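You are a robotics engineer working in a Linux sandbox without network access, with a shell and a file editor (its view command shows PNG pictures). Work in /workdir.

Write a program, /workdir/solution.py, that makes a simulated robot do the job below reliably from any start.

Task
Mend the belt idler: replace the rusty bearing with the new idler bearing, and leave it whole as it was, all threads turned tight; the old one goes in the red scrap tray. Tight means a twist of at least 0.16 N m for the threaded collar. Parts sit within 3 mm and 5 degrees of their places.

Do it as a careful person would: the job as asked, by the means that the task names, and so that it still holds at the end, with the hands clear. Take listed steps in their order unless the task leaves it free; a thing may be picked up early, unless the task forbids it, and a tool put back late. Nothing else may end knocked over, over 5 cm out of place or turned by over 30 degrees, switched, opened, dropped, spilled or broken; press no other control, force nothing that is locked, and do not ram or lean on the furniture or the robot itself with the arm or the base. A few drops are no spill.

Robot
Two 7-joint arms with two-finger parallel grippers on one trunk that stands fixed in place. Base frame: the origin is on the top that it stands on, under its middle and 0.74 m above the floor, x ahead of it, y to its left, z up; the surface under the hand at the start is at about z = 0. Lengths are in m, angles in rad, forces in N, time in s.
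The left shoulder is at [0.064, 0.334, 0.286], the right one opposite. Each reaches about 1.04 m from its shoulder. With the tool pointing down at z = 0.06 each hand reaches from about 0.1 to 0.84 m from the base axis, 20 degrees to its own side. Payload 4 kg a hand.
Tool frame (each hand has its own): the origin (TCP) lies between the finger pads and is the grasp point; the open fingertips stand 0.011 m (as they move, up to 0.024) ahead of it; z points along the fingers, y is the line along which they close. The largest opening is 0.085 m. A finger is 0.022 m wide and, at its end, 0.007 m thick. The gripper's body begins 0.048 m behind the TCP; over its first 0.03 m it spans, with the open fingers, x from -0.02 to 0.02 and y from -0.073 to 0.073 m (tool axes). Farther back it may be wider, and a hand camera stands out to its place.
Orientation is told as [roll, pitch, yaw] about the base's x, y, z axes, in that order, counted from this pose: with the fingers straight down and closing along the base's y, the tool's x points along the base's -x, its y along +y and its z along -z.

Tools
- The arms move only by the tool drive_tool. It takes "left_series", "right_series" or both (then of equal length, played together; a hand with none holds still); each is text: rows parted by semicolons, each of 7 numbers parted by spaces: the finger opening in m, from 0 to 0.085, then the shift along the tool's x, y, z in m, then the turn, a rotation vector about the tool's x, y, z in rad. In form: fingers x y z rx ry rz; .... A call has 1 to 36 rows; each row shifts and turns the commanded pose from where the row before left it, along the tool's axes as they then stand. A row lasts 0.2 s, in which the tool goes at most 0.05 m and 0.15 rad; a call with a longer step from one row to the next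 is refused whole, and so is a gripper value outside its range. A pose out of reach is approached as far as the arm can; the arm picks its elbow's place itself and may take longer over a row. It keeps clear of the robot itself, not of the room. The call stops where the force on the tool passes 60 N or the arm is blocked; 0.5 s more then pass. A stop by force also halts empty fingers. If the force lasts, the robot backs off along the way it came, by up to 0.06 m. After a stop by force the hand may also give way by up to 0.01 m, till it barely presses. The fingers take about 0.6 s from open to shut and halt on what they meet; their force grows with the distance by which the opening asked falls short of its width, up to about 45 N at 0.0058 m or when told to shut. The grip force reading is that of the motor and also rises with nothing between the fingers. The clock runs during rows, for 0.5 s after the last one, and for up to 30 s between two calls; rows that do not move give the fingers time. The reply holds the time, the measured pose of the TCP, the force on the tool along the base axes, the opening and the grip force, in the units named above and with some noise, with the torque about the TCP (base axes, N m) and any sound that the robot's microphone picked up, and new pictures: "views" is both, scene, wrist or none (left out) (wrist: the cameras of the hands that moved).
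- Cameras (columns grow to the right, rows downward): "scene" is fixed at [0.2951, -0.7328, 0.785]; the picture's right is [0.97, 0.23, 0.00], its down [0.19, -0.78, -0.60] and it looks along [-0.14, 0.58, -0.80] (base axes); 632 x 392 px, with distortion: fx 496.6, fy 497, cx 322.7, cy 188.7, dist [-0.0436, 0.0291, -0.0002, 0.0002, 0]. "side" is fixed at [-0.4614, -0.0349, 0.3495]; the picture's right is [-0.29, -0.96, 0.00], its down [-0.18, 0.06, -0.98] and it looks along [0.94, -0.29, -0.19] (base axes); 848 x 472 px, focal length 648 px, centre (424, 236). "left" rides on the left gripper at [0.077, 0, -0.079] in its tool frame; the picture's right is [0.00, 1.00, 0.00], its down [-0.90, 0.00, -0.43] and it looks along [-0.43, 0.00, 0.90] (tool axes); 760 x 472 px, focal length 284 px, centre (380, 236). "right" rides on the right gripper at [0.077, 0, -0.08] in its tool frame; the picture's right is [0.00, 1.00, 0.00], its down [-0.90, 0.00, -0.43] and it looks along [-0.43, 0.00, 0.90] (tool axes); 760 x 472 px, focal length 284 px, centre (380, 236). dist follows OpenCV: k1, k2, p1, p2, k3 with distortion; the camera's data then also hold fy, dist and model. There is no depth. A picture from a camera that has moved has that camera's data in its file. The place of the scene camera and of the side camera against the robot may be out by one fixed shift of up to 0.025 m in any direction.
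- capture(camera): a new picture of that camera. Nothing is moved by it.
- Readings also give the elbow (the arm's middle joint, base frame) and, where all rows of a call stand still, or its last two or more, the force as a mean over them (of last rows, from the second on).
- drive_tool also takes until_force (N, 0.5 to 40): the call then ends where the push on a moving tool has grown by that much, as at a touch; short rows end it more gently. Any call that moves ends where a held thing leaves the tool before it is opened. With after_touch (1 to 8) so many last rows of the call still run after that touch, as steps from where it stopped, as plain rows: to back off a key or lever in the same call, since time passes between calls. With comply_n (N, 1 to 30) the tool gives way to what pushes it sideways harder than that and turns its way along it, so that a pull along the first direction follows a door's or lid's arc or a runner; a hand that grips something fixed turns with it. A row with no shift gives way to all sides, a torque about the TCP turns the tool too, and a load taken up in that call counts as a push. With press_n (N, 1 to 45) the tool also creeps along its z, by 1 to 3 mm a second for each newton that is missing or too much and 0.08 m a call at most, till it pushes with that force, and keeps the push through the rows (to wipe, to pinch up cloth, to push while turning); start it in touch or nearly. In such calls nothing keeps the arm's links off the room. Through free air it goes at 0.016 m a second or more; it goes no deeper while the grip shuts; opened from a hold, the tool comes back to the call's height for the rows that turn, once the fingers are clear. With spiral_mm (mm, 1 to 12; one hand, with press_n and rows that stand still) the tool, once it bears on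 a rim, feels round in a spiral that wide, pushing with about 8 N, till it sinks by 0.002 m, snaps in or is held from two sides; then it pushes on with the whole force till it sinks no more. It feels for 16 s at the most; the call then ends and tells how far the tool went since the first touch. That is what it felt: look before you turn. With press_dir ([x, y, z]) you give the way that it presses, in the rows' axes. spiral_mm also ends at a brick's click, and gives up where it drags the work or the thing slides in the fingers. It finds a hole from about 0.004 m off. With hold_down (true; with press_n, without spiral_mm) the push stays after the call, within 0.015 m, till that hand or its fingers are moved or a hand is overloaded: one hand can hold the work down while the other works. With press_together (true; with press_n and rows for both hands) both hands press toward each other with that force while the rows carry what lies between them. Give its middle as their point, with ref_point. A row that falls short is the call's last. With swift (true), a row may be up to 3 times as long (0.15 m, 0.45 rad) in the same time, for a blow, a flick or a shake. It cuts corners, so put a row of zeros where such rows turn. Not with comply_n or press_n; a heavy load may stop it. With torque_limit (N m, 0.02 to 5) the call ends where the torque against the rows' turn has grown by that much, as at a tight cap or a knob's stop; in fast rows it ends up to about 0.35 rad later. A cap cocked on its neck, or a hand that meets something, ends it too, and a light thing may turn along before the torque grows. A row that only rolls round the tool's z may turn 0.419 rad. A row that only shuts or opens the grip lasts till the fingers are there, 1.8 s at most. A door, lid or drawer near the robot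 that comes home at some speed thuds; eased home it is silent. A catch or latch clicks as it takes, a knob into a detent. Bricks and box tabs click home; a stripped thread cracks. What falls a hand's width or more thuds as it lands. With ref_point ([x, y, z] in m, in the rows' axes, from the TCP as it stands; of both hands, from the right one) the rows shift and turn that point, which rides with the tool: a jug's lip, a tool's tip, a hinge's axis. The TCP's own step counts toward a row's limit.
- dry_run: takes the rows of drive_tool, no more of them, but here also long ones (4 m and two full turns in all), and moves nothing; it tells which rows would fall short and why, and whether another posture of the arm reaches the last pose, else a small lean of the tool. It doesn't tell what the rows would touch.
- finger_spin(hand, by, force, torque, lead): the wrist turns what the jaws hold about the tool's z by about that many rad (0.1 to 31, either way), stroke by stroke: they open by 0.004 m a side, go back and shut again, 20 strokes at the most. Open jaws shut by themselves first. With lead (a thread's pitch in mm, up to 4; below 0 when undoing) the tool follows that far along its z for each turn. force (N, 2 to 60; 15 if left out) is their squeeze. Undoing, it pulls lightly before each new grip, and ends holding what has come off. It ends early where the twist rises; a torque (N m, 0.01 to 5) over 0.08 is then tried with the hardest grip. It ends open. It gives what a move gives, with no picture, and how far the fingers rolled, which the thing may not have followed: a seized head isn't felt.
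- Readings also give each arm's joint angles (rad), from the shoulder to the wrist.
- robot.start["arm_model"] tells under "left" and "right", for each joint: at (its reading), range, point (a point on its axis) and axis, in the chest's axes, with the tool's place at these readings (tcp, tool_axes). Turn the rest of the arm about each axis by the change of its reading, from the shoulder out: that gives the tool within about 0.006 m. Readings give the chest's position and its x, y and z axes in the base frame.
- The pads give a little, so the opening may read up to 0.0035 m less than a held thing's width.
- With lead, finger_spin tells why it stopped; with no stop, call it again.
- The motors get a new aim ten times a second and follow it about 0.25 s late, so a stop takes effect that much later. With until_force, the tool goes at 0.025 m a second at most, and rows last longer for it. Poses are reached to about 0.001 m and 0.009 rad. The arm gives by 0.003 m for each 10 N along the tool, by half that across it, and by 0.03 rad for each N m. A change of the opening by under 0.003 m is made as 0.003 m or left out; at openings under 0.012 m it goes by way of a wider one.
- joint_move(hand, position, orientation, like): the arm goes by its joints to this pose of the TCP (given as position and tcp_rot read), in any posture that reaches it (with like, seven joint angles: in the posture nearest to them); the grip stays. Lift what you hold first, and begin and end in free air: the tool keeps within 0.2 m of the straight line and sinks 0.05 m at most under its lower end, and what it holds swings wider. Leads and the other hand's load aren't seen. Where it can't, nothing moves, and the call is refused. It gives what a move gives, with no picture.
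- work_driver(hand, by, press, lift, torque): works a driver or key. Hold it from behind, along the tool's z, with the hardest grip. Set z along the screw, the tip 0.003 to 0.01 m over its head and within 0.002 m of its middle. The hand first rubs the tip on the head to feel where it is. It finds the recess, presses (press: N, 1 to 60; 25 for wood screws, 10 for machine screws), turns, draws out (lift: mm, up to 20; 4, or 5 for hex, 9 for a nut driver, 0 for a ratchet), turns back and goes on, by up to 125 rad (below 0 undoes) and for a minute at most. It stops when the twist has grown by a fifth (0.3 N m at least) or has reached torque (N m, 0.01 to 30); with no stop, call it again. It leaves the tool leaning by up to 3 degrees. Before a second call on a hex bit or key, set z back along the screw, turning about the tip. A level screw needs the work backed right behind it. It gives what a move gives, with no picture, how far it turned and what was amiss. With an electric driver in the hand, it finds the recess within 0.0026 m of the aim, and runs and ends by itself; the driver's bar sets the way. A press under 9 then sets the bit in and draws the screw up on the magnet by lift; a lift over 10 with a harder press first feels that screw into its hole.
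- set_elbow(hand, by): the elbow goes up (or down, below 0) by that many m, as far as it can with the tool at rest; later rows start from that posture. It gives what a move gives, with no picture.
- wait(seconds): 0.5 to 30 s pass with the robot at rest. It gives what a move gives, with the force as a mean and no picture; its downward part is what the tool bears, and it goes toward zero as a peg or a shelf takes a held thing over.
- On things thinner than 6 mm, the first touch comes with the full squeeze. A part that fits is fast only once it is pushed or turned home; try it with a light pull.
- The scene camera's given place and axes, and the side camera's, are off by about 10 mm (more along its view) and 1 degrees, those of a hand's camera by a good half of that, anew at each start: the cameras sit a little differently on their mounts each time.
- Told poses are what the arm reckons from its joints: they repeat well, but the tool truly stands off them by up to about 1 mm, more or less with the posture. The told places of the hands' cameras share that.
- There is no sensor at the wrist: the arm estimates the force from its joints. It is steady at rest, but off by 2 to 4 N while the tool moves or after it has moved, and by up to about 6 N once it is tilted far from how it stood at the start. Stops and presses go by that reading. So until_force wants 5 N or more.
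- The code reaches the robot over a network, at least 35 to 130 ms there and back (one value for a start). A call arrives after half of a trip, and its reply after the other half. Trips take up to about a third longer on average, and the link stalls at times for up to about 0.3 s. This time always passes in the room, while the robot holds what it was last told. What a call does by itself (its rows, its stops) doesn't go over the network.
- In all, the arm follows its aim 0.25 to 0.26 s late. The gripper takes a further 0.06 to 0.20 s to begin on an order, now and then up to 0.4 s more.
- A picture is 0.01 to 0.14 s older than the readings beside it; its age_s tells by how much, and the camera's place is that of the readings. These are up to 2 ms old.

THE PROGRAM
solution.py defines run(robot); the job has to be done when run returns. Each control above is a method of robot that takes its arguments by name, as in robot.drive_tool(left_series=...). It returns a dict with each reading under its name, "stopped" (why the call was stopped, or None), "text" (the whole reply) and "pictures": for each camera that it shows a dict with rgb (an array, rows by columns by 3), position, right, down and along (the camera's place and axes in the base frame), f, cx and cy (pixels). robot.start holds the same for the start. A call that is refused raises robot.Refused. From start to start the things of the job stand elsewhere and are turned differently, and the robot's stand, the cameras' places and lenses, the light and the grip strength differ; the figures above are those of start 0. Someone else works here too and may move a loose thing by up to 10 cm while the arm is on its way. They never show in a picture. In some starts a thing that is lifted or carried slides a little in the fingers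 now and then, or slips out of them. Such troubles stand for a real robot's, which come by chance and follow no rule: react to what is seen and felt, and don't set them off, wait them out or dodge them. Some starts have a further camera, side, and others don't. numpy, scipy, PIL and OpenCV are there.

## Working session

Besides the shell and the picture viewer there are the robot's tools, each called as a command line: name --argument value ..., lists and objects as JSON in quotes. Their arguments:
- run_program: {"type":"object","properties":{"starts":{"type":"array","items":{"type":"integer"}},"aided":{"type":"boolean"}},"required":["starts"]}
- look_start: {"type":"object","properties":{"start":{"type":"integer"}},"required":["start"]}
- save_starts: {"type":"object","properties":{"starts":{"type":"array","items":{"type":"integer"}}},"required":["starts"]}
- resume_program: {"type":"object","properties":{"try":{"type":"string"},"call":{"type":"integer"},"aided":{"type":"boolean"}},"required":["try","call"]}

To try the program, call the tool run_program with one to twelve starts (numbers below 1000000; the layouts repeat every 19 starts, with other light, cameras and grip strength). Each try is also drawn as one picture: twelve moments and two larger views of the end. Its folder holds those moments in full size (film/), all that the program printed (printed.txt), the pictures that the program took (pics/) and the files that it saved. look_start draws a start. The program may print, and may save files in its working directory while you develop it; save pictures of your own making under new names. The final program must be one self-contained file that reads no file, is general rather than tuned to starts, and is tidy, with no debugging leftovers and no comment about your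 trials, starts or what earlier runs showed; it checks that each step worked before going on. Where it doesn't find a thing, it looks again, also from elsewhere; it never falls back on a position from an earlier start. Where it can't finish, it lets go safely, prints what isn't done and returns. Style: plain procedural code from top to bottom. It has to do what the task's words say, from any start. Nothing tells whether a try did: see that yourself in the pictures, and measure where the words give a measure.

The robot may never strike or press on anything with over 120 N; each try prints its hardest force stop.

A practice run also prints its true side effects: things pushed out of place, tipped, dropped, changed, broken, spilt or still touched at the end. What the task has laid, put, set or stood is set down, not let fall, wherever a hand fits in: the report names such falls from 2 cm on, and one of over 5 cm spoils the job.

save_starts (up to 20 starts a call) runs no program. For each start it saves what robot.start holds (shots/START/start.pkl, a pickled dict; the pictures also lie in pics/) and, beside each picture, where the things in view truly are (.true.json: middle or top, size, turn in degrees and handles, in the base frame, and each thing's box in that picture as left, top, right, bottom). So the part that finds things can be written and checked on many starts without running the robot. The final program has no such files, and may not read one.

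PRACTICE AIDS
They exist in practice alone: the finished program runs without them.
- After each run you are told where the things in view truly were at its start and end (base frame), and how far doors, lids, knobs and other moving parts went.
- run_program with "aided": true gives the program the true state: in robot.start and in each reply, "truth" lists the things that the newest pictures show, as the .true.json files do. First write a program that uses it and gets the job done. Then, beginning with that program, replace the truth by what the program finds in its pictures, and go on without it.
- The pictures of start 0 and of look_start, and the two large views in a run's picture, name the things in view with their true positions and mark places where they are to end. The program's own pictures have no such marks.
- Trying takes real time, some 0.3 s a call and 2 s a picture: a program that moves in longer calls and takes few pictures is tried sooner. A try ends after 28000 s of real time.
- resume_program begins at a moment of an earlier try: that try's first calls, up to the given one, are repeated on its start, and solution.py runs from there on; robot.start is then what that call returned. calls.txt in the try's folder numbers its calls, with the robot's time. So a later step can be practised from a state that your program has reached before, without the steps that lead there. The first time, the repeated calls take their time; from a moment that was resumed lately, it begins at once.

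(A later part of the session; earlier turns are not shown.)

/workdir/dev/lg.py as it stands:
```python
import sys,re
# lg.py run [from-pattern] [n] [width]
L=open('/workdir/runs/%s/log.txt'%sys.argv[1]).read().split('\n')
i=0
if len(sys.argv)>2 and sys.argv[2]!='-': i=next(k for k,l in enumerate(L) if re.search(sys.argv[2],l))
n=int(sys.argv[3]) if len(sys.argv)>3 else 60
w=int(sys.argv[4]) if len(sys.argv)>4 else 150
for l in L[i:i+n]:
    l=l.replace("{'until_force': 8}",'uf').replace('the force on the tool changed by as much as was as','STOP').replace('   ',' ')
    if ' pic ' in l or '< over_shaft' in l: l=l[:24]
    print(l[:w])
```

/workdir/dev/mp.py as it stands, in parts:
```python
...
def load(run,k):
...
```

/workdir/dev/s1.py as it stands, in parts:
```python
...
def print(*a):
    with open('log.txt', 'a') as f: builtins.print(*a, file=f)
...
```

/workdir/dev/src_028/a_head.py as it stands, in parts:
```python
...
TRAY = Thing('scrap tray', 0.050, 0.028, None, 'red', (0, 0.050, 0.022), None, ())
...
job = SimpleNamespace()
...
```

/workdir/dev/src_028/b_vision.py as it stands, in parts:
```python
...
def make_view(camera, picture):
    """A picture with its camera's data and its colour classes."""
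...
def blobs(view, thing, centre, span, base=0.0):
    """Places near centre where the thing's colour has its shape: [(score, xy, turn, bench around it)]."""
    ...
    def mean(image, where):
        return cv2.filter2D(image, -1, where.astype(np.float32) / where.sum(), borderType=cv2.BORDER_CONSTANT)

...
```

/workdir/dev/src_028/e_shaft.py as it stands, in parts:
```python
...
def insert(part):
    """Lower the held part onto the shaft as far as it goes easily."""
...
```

run_program --starts '[62,61,63,64,76,77,78,79]' --aided true

```text
start 62: the program ran to its end; ended at 767 s after 488 calls; force stops 0; side effects: none; picture: runs/028_start62/film.png
truly, at the start (base frame, m): idler bearing middle [0.188, -0.327, 0.008], turned 77.0 degrees; idler pulley middle [0.226, -0.255, 0.064], turned -45.0 degrees; idler bearing middle [0.226, -0.255, 0.08], turned -45.0 degrees; threaded collar middle [0.226, -0.255, 0.095], turned -45.0 degrees; grease cap middle [0.226, -0.255, 0.111], turned -45.0 degrees; red scrap tray top [0.389, -0.488, 0.004], turned -45.0 degrees; leaflet middle [0.349, -0.082, 0.133], turned -32.0 degrees; scrap tray middle [0.389, -0.488, 0.014], turned -45.0 degrees
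truly, at the end (base frame, m): idler bearing middle [0.226, -0.255, 0.048], turned -11.0 degrees; idler pulley middle [0.226, -0.255, 0.064], turned -44.0 degrees; idler bearing middle [0.226, -0.255, 0.08], turned -31.0 degrees; threaded collar middle [0.226, -0.255, 0.095], turned -125.0 degrees; grease cap middle [0.226, -0.255, 0.111], turned -43.0 degrees; rusty bearing middle [0.382, -0.478, 0.012], turned -64.0 degrees; red scrap tray top [0.389, -0.488, 0.004], turned -45.0 degrees; scrap tray middle [0.389, -0.488, 0.014], turned -45.0 degrees; leaflet middle [0.349, -0.082, 0.133], turned -32.0 degrees

start 61: the program ran to its end; ended at 754 s after 467 calls; force stops 0; side effects: none; picture: runs/028_start61/film.png
truly, at the start (base frame, m): idler bearing middle [0.39, -0.238, 0.008], turned -131.0 degrees; idler pulley middle [0.226, -0.255, 0.064], turned -45.0 degrees; idler bearing middle [0.226, -0.255, 0.08], turned -45.0 degrees; threaded collar middle [0.226, -0.255, 0.095], turned -45.0 degrees; grease cap middle [0.226, -0.255, 0.111], turned -45.0 degrees; red scrap tray top [0.389, -0.488, 0.004], turned -45.0 degrees; leaflet middle [0.511, -0.129, 0.133], turned -39.0 degrees; scrap tray middle [0.389, -0.488, 0.014], turned -45.0 degrees
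truly, at the end (base frame, m): idler bearing middle [0.226, -0.255, 0.048], turned -85.0 degrees; idler pulley middle [0.226, -0.255, 0.064], turned -41.0 degrees; idler bearing middle [0.227, -0.255, 0.08], turned -10.0 degrees; threaded collar middle [0.226, -0.255, 0.095], turned -180.0 degrees; grease cap middle [0.226, -0.255, 0.112], turned -44.0 degrees; rusty bearing middle [0.377, -0.474, 0.012], turned -58.0 degrees; red scrap tray top [0.389, -0.488, 0.004], turned -45.0 degrees; scrap tray middle [0.389, -0.488, 0.014], turned -45.0 degrees; leaflet middle [0.511, -0.129, 0.133], turned -39.0 degrees

start 63: the program ran to its end; ended at 598 s after 392 calls; force stops 0; side effects: none; picture: runs/028_start63/film.png
truly, at the start (base frame, m): idler bearing middle [0.116, -0.11, 0.008], turned -86.0 degrees; idler pulley middle [0.18, -0.04, 0.064], turned -90.0 degrees; idler bearing middle [0.18, -0.04, 0.08], turned -90.0 degrees; threaded collar middle [0.18, -0.04, 0.095], turned -90.0 degrees; grease cap middle [0.18, -0.04, 0.111], turned -90.0 degrees; red scrap tray top [0.298, -0.088, 0.004], turned 134.0 degrees; leaflet middle [0.504, -0.014, 0.133], turned -91.0 degrees; scrap tray middle [0.298, -0.088, 0.014], turned 134.0 degrees
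truly, at the end (base frame, m): idler bearing middle [0.18, -0.04, 0.048], turned -77.0 degrees; idler pulley middle [0.18, -0.04, 0.064], turned -90.0 degrees; idler bearing middle [0.18, -0.04, 0.08], turned -56.0 degrees; threaded collar middle [0.18, -0.04, 0.095], turned -153.0 degrees; grease cap middle [0.18, -0.04, 0.111], turned -89.0 degrees; rusty bearing middle [0.297, -0.088, 0.012], turned -126.0 degrees; red scrap tray top [0.298, -0.088, 0.004], turned 134.0 degrees; scrap tray middle [0.298, -0.088, 0.014], turned 134.0 degrees; leaflet middle [0.504, -0.014, 0.133], turned -91.0 degrees

start 64: the program ran to its end; ended at 702 s after 439 calls; force stops 0; side effects: none; picture: runs/028_start64/film.png
truly, at the start (base frame, m): idler bearing middle [0.467, -0.32, 0.008], turned -111.0 degrees; idler pulley middle [0.226, -0.255, 0.064], turned -45.0 degrees; idler bearing middle [0.226, -0.255, 0.08], turned -45.0 degrees; threaded collar middle [0.226, -0.255, 0.095], turned -45.0 degrees; grease cap middle [0.226, -0.255, 0.111], turned -45.0 degrees; red scrap tray top [0.287, -0.392, 0.004], turned 138.0 degrees; leaflet middle [0.385, -0.029, 0.133], turned -34.0 degrees; scrap tray middle [0.287, -0.392, 0.014], turned 138.0 degrees
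truly, at the end (base frame, m): idler bearing middle [0.227, -0.255, 0.048], turned 12.0 degrees; idler pulley middle [0.226, -0.255, 0.064], turned -44.0 degrees; idler bearing middle [0.226, -0.255, 0.08], turned -10.0 degrees; threaded collar middle [0.226, -0.255, 0.095], turned -109.0 degrees; grease cap middle [0.226, -0.255, 0.111], turned -45.0 degrees; rusty bearing middle [0.285, -0.39, 0.012], turned -144.0 degrees; red scrap tray top [0.287, -0.392, 0.004], turned 138.0 degrees; scrap tray middle [0.287, -0.392, 0.014], turned 138.0 degrees; leaflet middle [0.385, -0.029, 0.133], turned -34.0 degrees

start 76: the program ran to its end; ended at 703 s after 432 calls; force stops 0; side effects: none; picture: runs/028_start76/film.png
truly, at the start (base frame, m): idler bearing middle [0.354, -0.392, 0.008], turned 56.0 degrees; idler pulley middle [0.226, -0.255, 0.064], turned -45.0 degrees; idler bearing middle [0.226, -0.255, 0.08], turned -45.0 degrees; threaded collar middle [0.226, -0.255, 0.095], turned -45.0 degrees; grease cap middle [0.226, -0.255, 0.111], turned -45.0 degrees; red scrap tray top [0.301, -0.197, 0.004], turned -62.0 degrees; leaflet middle [0.376, 0.016, 0.133], turned -43.0 degrees; scrap tray middle [0.301, -0.197, 0.014], turned -62.0 degrees
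truly, at the end (base frame, m): idler bearing middle [0.227, -0.255, 0.048], turned 115.0 degrees; idler pulley middle [0.226, -0.255, 0.064], turned -41.0 degrees; idler bearing middle [0.227, -0.255, 0.08], turned -8.0 degrees; threaded collar middle [0.226, -0.255, 0.095], turned -110.0 degrees; grease cap middle [0.226, -0.255, 0.111], turned -43.0 degrees; rusty bearing middle [0.307, -0.195, 0.012], turned -70.0 degrees; red scrap tray top [0.301, -0.197, 0.004], turned -62.0 degrees; scrap tray middle [0.301, -0.197, 0.014], turned -62.0 degrees; leaflet middle [0.376, 0.016, 0.133], turned -43.0 degrees

start 77: the program ran to its end; ended at 702 s after 427 calls; force stops 0; side effects: none; picture: runs/028_start77/film.png
truly, at the start (base frame, m): idler bearing middle [0.27, 0.14, 0.008], turned -85.0 degrees; idler pulley middle [0.18, 0.11, 0.064], turned -90.0 degrees; idler bearing middle [0.18, 0.11, 0.08], turned -90.0 degrees; threaded collar middle [0.18, 0.11, 0.095], turned -90.0 degrees; grease cap middle [0.18, 0.11, 0.111], turned -90.0 degrees; rusty bearing middle [0.18, 0.11, 0.048], turned -90.0 degrees; red scrap tray top [0.13, -0.17, 0.004], turned -90.0 degrees; leaflet middle [0.489, 0.124, 0.133], turned -89.0 degrees
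truly, at the end (base frame, m): idler bearing middle [0.18, 0.11, 0.048], turned -68.0 degrees; idler pulley middle [0.18, 0.11, 0.064], turned -93.0 degrees; idler bearing middle [0.18, 0.11, 0.08], turned -82.0 degrees; threaded collar middle [0.18, 0.11, 0.095], turned 57.0 degrees; grease cap middle [0.18, 0.11, 0.111], turned 61.0 degrees; rusty bearing middle [0.129, -0.172, 0.012], turned 27.0 degrees; red scrap tray top [0.13, -0.17, 0.004], turned -90.0 degrees; scrap tray middle [0.13, -0.17, 0.014], turned -90.0 degrees; leaflet middle [0.489, 0.124, 0.133], turned -89.0 degrees

start 78: the program ran to its end; ended at 651 s after 400 calls; force stops 0; side effects: none; picture: runs/028_start78/film.png
truly, at the start (base frame, m): idler bearing middle [0.185, 0.092, 0.008], turned -72.0 degrees; idler pulley middle [0.18, 0.16, 0.064], turned -90.0 degrees; idler bearing middle [0.18, 0.16, 0.08], turned -90.0 degrees; threaded collar middle [0.18, 0.16, 0.095], turned -90.0 degrees; grease cap middle [0.18, 0.16, 0.111], turned -90.0 degrees; red scrap tray top [0.163, -0.078, 0.004], turned 110.0 degrees; leaflet middle [0.462, 0.213, 0.133], turned -81.0 degrees; scrap tray middle [0.163, -0.078, 0.014], turned 110.0 degrees
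truly, at the end (base frame, m): idler bearing middle [0.18, 0.16, 0.048], turned -56.0 degrees; idler pulley middle [0.18, 0.16, 0.064], turned -93.0 degrees; idler bearing middle [0.18, 0.16, 0.08], turned -62.0 degrees; threaded collar middle [0.18, 0.16, 0.095], turned 161.0 degrees; grease cap middle [0.18, 0.16, 0.111], turned -91.0 degrees; rusty bearing middle [0.166, -0.083, 0.012], turned -125.0 degrees; red scrap tray top [0.163, -0.078, 0.004], turned 110.0 degrees; scrap tray middle [0.163, -0.078, 0.014], turned 110.0 degrees; leaflet middle [0.462, 0.213, 0.133], turned -81.0 degrees

start 79: the program ran to its end; ended at 730 s after 456 calls; force stops 0; side effects: none; picture: runs/028_start79/film.png
truly, at the start (base frame, m): idler bearing middle [0.108, 0.06, 0.008], turned 18.0 degrees; idler pulley middle [0.18, 0.16, 0.064], turned -90.0 degrees; idler bearing middle [0.18, 0.16, 0.08], turned -90.0 degrees; threaded collar middle [0.18, 0.16, 0.095], turned -90.0 degrees; grease cap middle [0.18, 0.16, 0.111], turned -90.0 degrees; red scrap tray top [0.13, -0.12, 0.004], turned -90.0 degrees; leaflet middle [0.509, 0.075, 0.133], turned -92.0 degrees; scrap tray middle [0.13, -0.12, 0.014], turned -90.0 degrees
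truly, at the end (base frame, m): idler bearing middle [0.18, 0.16, 0.048], turned 19.0 degrees; idler pulley middle [0.18, 0.16, 0.064], turned -92.0 degrees; idler bearing middle [0.18, 0.16, 0.08], turned -63.0 degrees; threaded collar middle [0.18, 0.16, 0.095], turned -178.0 degrees; grease cap middle [0.18, 0.16, 0.111], turned 102.0 degrees; rusty bearing middle [0.132, -0.117, 0.012], turned 23.0 degrees; red scrap tray top [0.13, -0.12, 0.004], turned -90.0 degrees; scrap tray middle [0.13, -0.12, 0.014], turned -90.0 degrees; leaflet middle [0.509, 0.075, 0.133], turned -92.0 degrees
```

```bash
cd /workdir; rm -rf dev/src_028; cp -r src dev/src_028; python3 dev/ov.py 028 | cut -c1-220; python3 dev/ov.py 028_start61 -a | tail -5 | cut -c1-200; python3 dev/lg.py 028_start61 '> mount collar' 75 130 | tail -48
```

```text
028_start61 t754 T True 
   #68 REMOVE:collar p=88.1 SLIP#120 put- p=None SEARCH:collar
   #192 REMOVE:rusty p=39.8 put- put- put
   #377 MOUNT:cap app(l 0.00) SPIRAL#391 "snap" p=103.9 press p=103.9
   #407 SCRAP: SEARCH:rusty CALIBRATE:right app(r 0.00) put SEARCH:rusty
028_start62 t767 T True 
   #69 REMOVE:collar p=88.2 SLIP#119 p=93.9 put- put- put
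   #153 REMOVE:pulley p=46.7 SLIP#159 put
   #196 REMOVE:rusty p=40.0 put- put- put- put- put- put- put- put- put- put
   #410 SCRAP: SEARCH:rusty SHIFT_OUT:rusty put- put- put SEARCH:rusty CALIBRATE:right app(r 0.00) put SEARCH:rusty
028_start63 t598 T True 
   #356 MOUNT:cap app(l 0.00) SPIRAL#370 "snap,snap stopped in row 3 (left hand): it sank and bears again, or is held from two sides; the commanded pose is now the measured one" p=102.7 press p=102.6
   #386 SCRAP: SEARCH:rusty
028_start64 t702 T True 
   #170 REMOVE:rusty p=39.9 put- put- put
   #194 MOUNT:new app(l 0.35) put app(l 0.00) p=39.8
   #410 SCRAP: SEARCH:rusty app(l 0.20) put SEARCH:rusty
028_start76 t703 T True 
   #195 MOUNT:new app(l 0.35) put app(l 0.00) p=40.3
   #237 MOUNT:spacer app(l 0.00) p=56.3 press SLIP#259 p=55.6
   #396 MOUNT:cap app(l 0.00) SPIRAL#410 p=103.4 press "snap" p=102.4
   #426 SCRAP: SEARCH:rusty
028_start77 t702 T True 
   #172 REMOVE:rusty p=39.8 put- put- put
   #222 MOUNT:spacer app(r 0.00) SPIRAL#236 p=55.7
   #370 MOUNT:cap app(r 0.00) SPIRAL#384 p=103.5 press "snap" p=102.4
   #400 SCRAP: SEARCH:rusty app(r 0.35) put SEARCH:rusty
028_start78 t651 T True 
   #270 MOUNT:collar app(r 0.00) app(r 0.00) p=94.0 T=True p=88.0
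   #394 SCRAP: SEARCH:rusty
028_start79 t730 T True 
   #173 REMOVE:rusty p=39.6 put- put- put
   #246 MOUNT:pulley app(r 0.00) SPIRAL#260 p=45.3
   #269 MOUNT:upper p=72.8 press SLIP#276 p=71.7
   #409 SCRAP: SEARCH:rusty app(r 0.20) SLIP#423 put- SEARCH:rusty app(r 0.20) app(r 0.20) put SEARCH:rusty
   #264 MOUNT:pulley app(l 0.00) p=45.8
   #285 MOUNT:upper p=71.7
   #291 MOUNT:collar app(l 0.00) p=94.4 T=True p=88.2
   #377 MOUNT:cap app(l 0.00) SPIRAL#391 "snap" p=103.9 press p=103.9
   #407 SCRAP: SEARCH:rusty CALIBRATE:right app(r 0.00) put SEARCH:rusty
  > over_shaft collar 0.0180
  #308 l t522 227.0 -255.5 154.2 y1.84 l0.00 w3.2 F -0 -1 1 T-0.17 o17.7/0  
  #309 l t522 226.6 -254.5 155.5 y1.84 l0.00 w3.2 F -1 -1 1 T-0.06 o17.7/0  
  < over_shaft True idl(
  #310 l t525 226.2 -254.5 132.9 y1.83 l-0.01 w3.2 F -1 0 2 T-0.03 o17.7/0 uf STOP  
  #311 l t526 226.4 -254.6 132.9 y1.84 l-0.00 w3.2 F 0 -1 0 T0.09 o17.7/0 uf STOP  
  < probe 0.0944 idl(226 -255 48|0) pul(226 -255 64|0) idl(227 -255 80|0) col(226 -255 101|0) cap(316 -295 8|0) rus(204 -60 8|0) t
  #312 l t527 225.9 -254.4 136.1 y1.84 l-0.00 w3.2 F 1 -1 -0 T0.03 o17.7/0  
  #313 l t528 226.0 -254.4 136.2 y1.84 l-0.00 w3.2 F 0 -1 -0 T0.02 o45.6/0  
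  #314 l t530 226.1 -255.2 119.7 y1.85 l0.01 w3.2 F -1 -1 0 T0.05 o45.6/0 uf 
  #315 l t531 226.6 -254.7 120.5 y1.84 l0.01 w3.2 F -0 0 0 T0.06 o29.6/37  
  > tighten
  #316 l t532 226.6 -254.7 120.4 y1.84 l0.01 w3.2 F -1 0 -0 T0.07 o45.6/0  
  #317 l t534 226.3 -254.9 120.0 y-2.85 l-0.00 w4.3 F -1 -0 1 T-0.08 o45.6/0  
  #318 l t535 226.7 -254.0 120.6 y-2.84 l0.01 w4.3 F 0 0 -0 T-0.07 o45.6/0  
  #319 l t537 226.0 -254.6 120.9 y-2.85 l0.01 w4.3 F 0 -0 1 T-0.10 o29.6/37  
  #320 l t541 226.7 -254.3 120.0 y0.24 l-0.00 w2.0 F -0 1 4 T-0.06 o29.6/37 {'torque_limit': 0.35} 
  #321 l t542 226.7 -254.5 118.9 y0.24 l-0.00 w2.0 F -1 -1 0 T-0.14 o45.6/0  
  #322 l t543 226.8 -254.6 119.1 y0.24 l-0.00 w2.0 F -1 -1 0 T-0.14 o45.6/0  
  #323 l t546 226.5 -255.1 119.1 y-2.84 l0.00 w4.2 F -1 -2 1 T0.05 o45.6/0  
  #324 l t547 226.1 -254.1 118.8 y-2.84 l0.00 w4.2 F -0 -1 1 T0.12 o45.6/0  
  #325 l t548 226.3 -254.4 119.0 y-2.84 l0.00 w4.2 F 0 -1 0 T0.11 o29.6/37  
  #326 l t552 226.8 -254.5 117.2 y0.23 l0.00 w2.0 F -1 0 2 T-0.16 o29.6/36 {'torque_limit': 0.35} 
  #327 l t553 226.6 -254.4 116.4 y0.24 l0.00 w2.0 F -1 -1 0 T-0.02 o46.4/0  
  #328 l t554 226.6 -254.4 116.5 y0.24 l0.00 w2.0 F -1 -1 0 T-0.02 o46.4/0  
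  #329 l t557 226.2 -254.0 116.6 y-2.85 l-0.00 w4.2 F 1 -1 -1 T-0.02 o46.4/0  
  #330 l t558 226.6 -255.3 116.6 y-2.84 l-0.00 w4.2 F 0 -1 -0 T0.03 o46.4/0  
  #331 l t559 226.5 -254.8 116.5 y-2.84 l-0.00 w4.2 F -1 1 0 T0.03 o29.9/37  
  #332 l t562 226.4 -254.4 115.9 y0.24 l-0.01 w2.1 F -1 5 -0 T-0.08 o29.9/37 {'torque_limit': 0.35} 
  #333 l t564 226.4 -254.7 116.0 y0.24 l-0.01 w2.1 F -0 -1 0 T-0.09 o46.4/0  
  #334 l t565 226.4 -254.4 115.9 y0.24 l-0.01 w2.1 F -0 -1 0 T-0.09 o46.4/0  
  #335 l t568 225.3 -255.5 114.4 y-2.84 l0.00 w4.2 F 0 -1 -1 T-0.03 o46.4/0  
  #336 l t568 227.4 -253.8 115.6 y-2.84 l0.00 w4.2 F 0 -0 0 T0.00 o46.4/0  
  #337 l t570 227.5 -254.3 115.9 y-2.84 l0.00 w4.2 F 0 -1 0 T-0.07 o29.9/36  
  #338 l t574 225.7 -254.7 115.3 y0.23 l0.00 w2.1 F -5 2 -1 T0.08 o29.9/37 {'torque_limit': 0.35} 
  #339 l t576 225.8 -254.8 115.3 y0.24 l0.00 w2.1 F 0 -1 -0 T-0.04 o45.6/0  
  #340 l t576 225.7 -254.7 115.3 y0.24 l0.00 w2.1 F 0 -1 -0 T-0.05 o45.6/0  
  #341 l t580 227.1 -254.2 114.4 y-2.84 l-0.00 w4.2 F 0 -0 -0 T0.01 o45.6/0  
  #342 l t580 226.5 -254.6 115.4 y-2.84 l-0.00 w4.2 F 1 -0 0 T0.01 o45.6/0  
  #343 l t582 226.3 -254.6 115.6 y-2.84 l0.01 w4.2 F -1 -1 -0 T0.01 o29.6/37  
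  #344 l t585 226.5 -254.7 114.6 y0.24 l-0.01 w2.1 F -2 4 2 T-0.15 o29.6/37 {'torque_limit': 0.35} 
  #345 l t587 226.6 -254.9 114.5 y0.24 l-0.01 w2.1 F -0 1 -1 T-0.12 o46.4/0  
  #346 l t588 226.5 -254.7 114.6 y0.24 l-0.01 w2.1 F -0 1 -1 T-0.12 o46.4/0  
  #347 l t591 226.1 -255.1 113.3 y-2.84 l0.00 w4.2 F -0 -2 0 T-0.03 o46.4/0  
  #348 l t592 226.6 -254.8 115.1 y-2.84 l0.00 w4.2 F -1 -1 -1 T-0.02 o46.4/0  
  #349 l t593 227.4 -254.0 115.1 y-2.84 l0.00 w4.2 F -1 -1 0 T-0.03 o29.6/36  
  #350 l t596 225.6 -254.8 114.2 y0.23 l-0.00 w2.1 F -4 0 -0 T0.09 o29.6/37 {'torque_limit': 0.35} 
  #351 l t598 225.6 -254.9 114.3 y0.24 l-0.00 w2.1 F -0 -2 -1 T0.13 o46.4/0  
```

```bash
cd /workdir; python3 dev/ov.py 028_start61 -a | sed -n 2,4p | cut -c1-100; python3 dev/lg.py 028_start61 '> insert cap' 26 210 | cut -c1-210; python3 dev/lg.py 028_start61 '#350 ' 20 130 | cut -c1-130; grep -h "< probe\|> mount cap\|> remove cap" runs/02[678]*/log.txt | awk '/remove cap/{getline; a=$3} /mount cap/{m=1; b=""} m&&/probe/{b=b" "$3} /remove cap/&&b{print a0,b; b=""; m=0} {if(a!=a0 && !b)a0=a}' | head -30
```

```text
   #19 CALIBRATE:left
   #50 REMOVE:cap p=102.8 "pop" put
   #68 REMOVE:collar p=88.1 SLIP#120 put- p=None SEARCH:collar
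  > insert cap
  #389 l t655 226.1 -254.8 136.4 y1.84 l-0.00 w3.1 F -0 -1 2 T-0.07 o16.8/37 uf STOP  
  #390 l t657 226.0 -254.8 136.5 y1.84 l-0.00 w3.1 F 0 -0 -1 T-0.04 o16.8/37 uf STOP  
  #391 l t659 225.9 -254.1 130.6 y1.84 l0.01 w3.1 F 0 -1 2 T-0.15 o16.8/37 {'press_n': 12, 'spiral_mm': 4} it sank and bears again, or is held from two sides; the commanded pose is now the measured one  ] the l
  #392 l t660 226.1 -254.3 130.6 y1.84 l0.00 w3.1 F 0 1 2 T-0.15 o16.8/37 uf STOP  
  < insert None idl(226 -255 48|0) pul(226 -255 64|0) idl(227 -255 80|0) col(226 -255 95|0) cap(226 -255 112|0) tra(389 -488 14|0)
  #393 l t662 226.1 -254.3 130.5 y1.84 l0.00 w3.1 F -0 0 1 T-0.14 o32.8/0  
  #394 l t663 226.2 -254.1 155.2 y1.84 l0.00 w3.1 F -1 -1 -1 T-0.03 o32.8/0  
  > probe cap
  > over_shaft cap 0.0000
  #396 l t664 227.0 -254.7 154.7 y1.84 l0.00 w3.1 F -0 -1 -0 T-0.02 o0.0/30  
  #397 l t665 225.9 -255.4 154.8 y1.84 l0.00 w3.1 F 0 0 -0 T-0.03 o0.0/30  
  < over_shaft True idl(
  #398 l t667 226.5 -254.5 143.4 y1.84 l-0.01 w3.1 F -1 -1 1 T-0.19 o0.0/27 uf STOP  
  #399 l t668 226.4 -254.2 143.4 y1.84 l-0.00 w3.1 F -0 -1 2 T-0.10 o0.0/30 uf STOP ['heard: snap'] 
  < probe 0.1039 idl(226 -255 48|0) pul(226 -255 64|0) idl(227 -255 80|0) col(226 -255 95|0) cap(226 -255 112|0) tra(389 -488 14|0)
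  #400 l t671 226.5 -254.4 142.9 y1.84 l0.01 w3.1 F -4 17 42 T-0.14 o0.0/26 {'press_n': 42} 
  #401 l t673 226.5 -254.4 143.3 y1.84 l0.00 w3.1 F -0 1 6 T-0.19 o0.0/27  
  > probe cap
  > over_shaft cap 0.0000
  #403 l t674 226.2 -255.4 151.7 y1.84 l0.00 w3.1 F 2 -2 0 T-0.11 o0.0/29  
  #404 l t675 225.5 -254.1 155.1 y1.84 l0.00 w3.1 F -0 -1 -1 T-0.08 o0.0/30  
  < over_shaft True idl(
  #405 l t677 226.2 -253.7 143.4 y1.84 l0.00 w3.1 F -0 -0 -0 T-0.11 o0.0/30 uf STOP  
  #406 l t678 226.5 -254.2 143.4 y1.84 l0.00 w3.1 F -0 -1 1 T-0.15 o0.0/30 uf STOP  
  < probe 0.1039 idl(226 -255 48|0) pul(226 -255 64|0) idl(227 -255 80|0) col(226 -255 95|0) cap(226 -255 112|0) tra(389 -488 14|0)
  #350 l t596 225.6 -254.8 114.2 y0.23 l-0.00 w2.1 F -4 0 -0 T0.09 o29.6/37 {'torque_limit': 0.35} 
  #351 l t598 225.6 -254.9 114.3 y0.24 l-0.00 w2.1 F -0 -2 -1 T0.13 o46.4/0  
  #352 l t599 225.6 -254.8 114.3 y0.24 l-0.00 w2.1 F -1 -2 -1 T0.12 o46.4/0  
  #353 l t603 227.1 -254.2 113.5 y-2.85 l-0.00 w4.2 F -0 -1 -0 T-0.03 o46.4/0  
  #354 l t603 226.9 -254.1 115.6 y-2.84 l-0.00 w4.2 F 0 0 -1 T-0.08 o46.4/0  
  #355 l t605 226.9 -254.2 115.5 y-2.83 l-0.00 w4.2 F -0 0 -1 T-0.04 o29.6/37  
  #356 l t608 225.9 -254.6 114.6 y0.24 l-0.00 w2.1 F -4 6 0 T-0.01 o29.6/37 {'torque_limit': 0.35} 
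  #357 l t610 226.0 -254.8 114.7 y0.24 l-0.00 w2.1 F 1 -1 -1 T0.00 o46.4/0  
  #358 l t611 226.0 -254.6 114.6 y0.24 l-0.00 w2.1 F 1 -1 -1 T0.01 o46.4/0  
  #359 l t614 226.3 -254.9 113.7 y-2.83 l0.00 w4.2 F -0 -2 -0 T-0.03 o46.4/0  
  #360 l t615 226.9 -254.5 115.3 y-2.85 l0.00 w4.2 F 0 -1 -0 T-0.01 o46.4/0  
  #361 l t616 226.9 -254.4 115.3 y-2.85 l0.00 w4.2 F 0 -1 0 T-0.01 o29.9/37  
  #362 l t620 226.7 -254.4 114.5 y0.58 l-0.00 w2.4 F -1 0 1 T-0.10 o29.2/37 {'torque_limit': 0.35} the torque grew by the amount a
  #363 l t621 226.8 -254.4 114.5 y0.59 l-0.00 w2.4 F -1 -0 1 T0.03 o46.4/0  
  #364 l t622 226.7 -254.4 114.6 y0.59 l-0.00 w2.4 F -1 -1 1 T0.02 o46.4/0  
  #365 l t623 226.3 -254.8 114.9 y2.13 l0.00 w3.4 F 1 -1 0 T0.06 o46.4/0  
  #366 l t624 227.0 -254.4 114.5 y2.14 l0.00 w3.4 F -0 -1 -0 T0.02 o46.4/0  
  #367 l t625 226.4 -254.7 114.6 y2.14 l0.00 w3.4 F -1 -1 1 T0.05 o29.6/37  
  #368 l t629 226.3 -254.1 114.2 y1.55 l-0.00 w2.9 F -2 -1 -1 T0.15 o29.9/37  
  #369 l t631 226.3 -254.1 114.1 y1.54 l-0.00 w2.9 F -1 -1 -2 T-0.10 o46.4/0  
```

```bash
cd /workdir; awk '/> remove rusty/{f=1} /> mount new/{f=0} /> scrap/{f=1} f' runs/028_start62/log.txt | grep "> put\|< hover\|shift_out\|< find\|< take" | sed 's/^ *//' | cut -c1-70 | paste - - | cut -c1-130 | head -30; python3 dev/lg.py 028_start62 '> remove collar' 75 130 | tail -28 | cut -c1-130
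```

```text
> put left rusty [0.3827 -0.4770] 0.0000	< hover None 
> put left rusty [0.3827 -0.4770] 0.0000	< hover None 
> put left rusty [0.4400 -0.3600] 0.0000	< hover None 
> put left rusty [0.3520 -0.3480] 0.0000	< hover None 
> put left rusty [0.4000 -0.3520] 0.0000	< hover None 
> put left rusty [0.4760 -0.3960] 0.0000	< hover None 
> put left rusty [0.5000 -0.3680] 0.0000	< hover None 
> put left rusty [0.2640 -0.5320] 0.0000	< hover None 
> put left rusty [0.4640 -0.3400] 0.0000	< hover None 
> put left rusty [0.2640 -0.1920] 0.0000	< hover [0.2640 -0.1920 0.0262 1.4841 0.0000] 
< find ([0.2646 -0.1910],[0.0000 0.0000 1.0000]) 	< take None idl(226 -255 48|0) pul(226 -255 64|0) idl(226 -255 80|0) c
< take None idl(226 -255 48|0) pul(226 -255 64|0) idl(226 -255 80|0) c	> shift_out rusty [0.2646 -0.1910] [0.0000 0.0000 1.0000]
> put left rusty [0.3827 -0.4770] 0.2000	< hover None 
> put left rusty [0.3827 -0.4770] 0.2000	< hover None 
> put left rusty [0.3400 -0.2840] 0.2000	< hover [0.3421 -0.2815 0.0279 0.8658 0.2000] 
< shift_out [0.0026 0.0031 1.0000] 	< find ([0.3455 -0.2792],[0.0000 0.0000 1.0000]) 
< hover [0.3455 -0.2792 0.0262 3.3340 0.0000] 	< take (right,0.0000) idl(226 -255 48|0) pul(226 -255 64|0) idl(226 -2
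> put right rusty [0.3827 -0.4770] 0.0000	< hover [0.3827 -0.4770 0.0302 3.6197 0.0000] 
< find ([0.3814 -0.4760],[0.0000 0.0000 1.0000]) 	
  #112 l t169 226.2 -254.7 120.2 y0.25 l-0.00 w2.1 F -0 -1 3 T0.14 o29.6/32  
  #113 l t172 226.5 -254.5 121.3 y-2.83 l0.00 w4.2 F 2 1 -10 T0.31 o29.6/31  
  #114 l t174 226.7 -254.7 121.8 y-2.83 l0.00 w4.2 F -1 -1 3 T0.19 o46.4/0  
  #115 l t177 227.4 -254.9 127.2 y0.23 l-0.00 w2.1 F -1 -1 1 T0.20 o46.4/0  
  #116 l t178 226.1 -255.6 121.7 y0.24 l0.00 w2.1 F -0 -1 2 T0.13 o46.4/0  
  #117 l t179 225.6 -254.9 121.7 y0.24 l0.00 w2.1 F -1 2 2 T0.21 o29.6/32  
  #118 l t182 225.6 -256.0 128.3 y-2.84 l-0.00 w4.2 F 1 -0 -0 T0.26 o29.3/32  
  < unscrew None 
  #119 l t184 226.7 -254.9 146.7 y-2.84 l-0.00 w4.2 F -0 -0 2 T0.10 o0.0/26  the held thing left the tool; the commanded pose i  
  #120 l t185 226.6 -255.1 146.9 y-2.84 l-0.00 w4.2 F -0 -0 2 T0.10 o46.4/0  
  #121 l t186 226.9 -254.8 155.3 y-2.84 l-0.00 w4.2 F 0 -2 1 T0.15 o46.4/0  
  > probe collar
  > over_shaft collar 0.0180
  #123 l t190 227.0 -254.5 155.1 y1.84 l-0.00 w2.7 F 0 -1 2 T0.08 o18.5/0  
  #124 l t192 227.0 -254.6 154.9 y1.84 l-0.00 w2.9 F -0 0 2 T0.14 o18.5/0 {'hand': 'left', 'by': 0.2} 
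  #125 l t192 226.5 -255.8 154.8 y1.84 l0.00 w2.9 F 0 0 1 T0.17 o18.5/0  
  < over_shaft True idl(
  #126 l t195 226.8 -254.3 132.8 y1.84 l-0.00 w2.9 F -1 -1 2 T0.07 o18.5/0 uf STOP  
  #127 l t196 226.5 -255.1 132.4 y1.84 l0.00 w2.9 F 0 -0 2 T0.26 o18.5/0 uf STOP  
  < probe 0.0939 idl(188 -327 8|0) pul(226 -255 64|0) idl(226 -255 80|0) col(226 -255 101|0) cap(316 -296 8|0) tra(389 -488 14|0)
  #128 l t197 226.7 -255.2 135.9 y1.84 l0.00 w2.9 F -1 -0 0 T0.16 o18.5/0  
  #129 l t198 226.7 -255.2 135.9 y1.84 l0.00 w2.9 F -1 -0 0 T0.16 o46.4/0  
  #130 l t200 227.0 -254.8 119.6 y1.84 l0.00 w2.9 F 0 -1 3 T0.09 o46.4/0 uf 
  #131 l t201 226.5 -254.9 119.5 y1.84 l0.00 w2.9 F -0 -2 2 T0.08 o29.6/32  
  > unscrew
  #132 l t202 226.5 -254.8 119.4 y1.84 l0.00 w2.9 F -0 -1 2 T0.07 o45.6/0  
  #133 l t204 227.6 -254.3 119.8 y0.24 l-0.00 w1.9 F 1 -0 1 T0.22 o45.6/0  
  #134 l t204 225.8 -255.1 119.3 y0.24 l-0.00 w1.9 F 0 -1 2 T0.05 o45.6/0  
```

View /workdir/runs/028_start62/film.png

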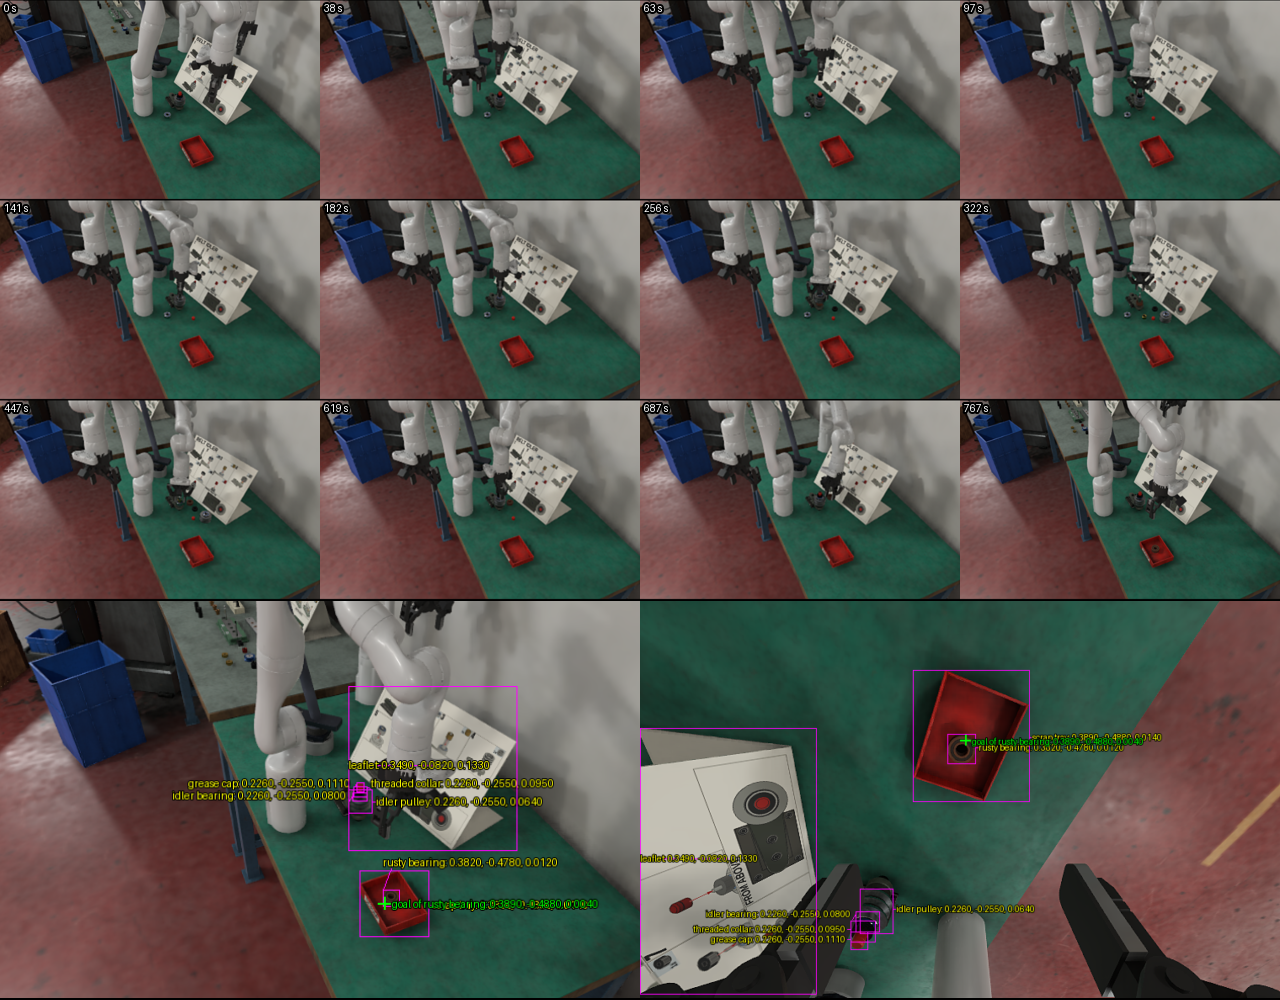

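```bash
cd /workdir; cat > dev/t14.py <<'E'
import sys; sys.path.insert(0,'/workdir/dev')
from mp import *
import mp,glob,re
R={}
for f in sorted(glob.glob('/workdir/runs/02[68]*/views.pkl')+glob.glob('/workdir/runs/027_start6[569]/views.pkl')):
    V=pickle.load(open(f,'rb')); run=f.split('/')[-2]
    k=next(i for i,v in enumerate(V) if v['at'])
    tr=[t for v in V[:k] for t in v['truth'] if t['name']=='scrap tray'][0]; c=np.array(tr['centre'][:2])
    job.mount=V[k]['mount']; job.at={}
    views=[make_view(p['hand'],dict(p,rgb=cv2.imdecode(p['rgb'],1))) for p in V[:k] if p['hand'] in job.mount]
    out=[]
    for rise in (0.022,0.017,0.012):
        T=mp.TRAY=mp.TRAY._replace(face=(0,0.05,rise))
        S=[(b[0],b[1]-c,b[3]) for v in views for b in blobs(v,T,c,0.06)[:1] if b[0]>0.6 and b[3]>0.25]
        last=np.linalg.norm(S[-1][1]); best=np.linalg.norm(max(S,key=lambda s:s[0])[1]); med=np.linalg.norm(np.median([s[1] for s in S],0))
        R.setdefault(rise,[]).append((last,best,med)); out.append('%2.0f %2.0f %2.0f'%(1e3*last,1e3*best,1e3*med))
    print(run,len(S),' | '.join(out))
for r in R: print(r,np.round(1e3*np.mean(R[r],0),1),np.round(1e3*np.max(R[r],0),1))
E
python3 dev/t14.py
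```

```text
026_start11 4  3 15  7 | 17 17 14 | 21 21 18
026_start14 4 15 11  2 | 15 19 17 |  7 32 13
026_start15 4 15 11 13 | 11 19  8 |  7 28  4
026_start18 6 15  0  0 | 18  4  5 | 25  4  8
026_start3 5  4  3  3 |  7  3  4 | 18  0  3
026_start4 4 17 17  5 | 11 11 12 | 15 15 17
026_start5 1  4  4  4 | 11 11  2 | 19 19 19
026_start51 5 12  0  0 |  9  3  3 |  6  3  3
027_start65 8  4  0  3 |  6  4  5 |  6  4 13
027_start66 5  0  0  0 | 13  0  3 |  6  0  3
027_start69 5  3  3  3 |  4  3  0 | 22  3  7
028_start61 2  3  3  3 |  7  7  7 | 11 22  6
028_start62 3 11 11 12 |  7  8  7 |  6  7  3
028_start63 5  0  3  0 |  3  3  4 | 17  3 11
028_start64 7  4  0  3 |  4  3  3 |  4  7  4
028_start76 7  7  4  4 | 11  4  5 | 13  7  7
028_start77 5  3  0  0 |  9  3  6 | 16  4  4
028_start78 5  6  3  3 | 12  4  3 | 18  6  3
028_start79 4  0  3  3 |  6  0  2 | 12  4  3
0.022 [6.7 4.8 3.6] [17.  17.  12.7]
0.017 [9.6 6.7 5.8] [18.2 19.2 17.1]
0.012 [13.1  9.9  7.8] [24.7 31.9 19.2]
```

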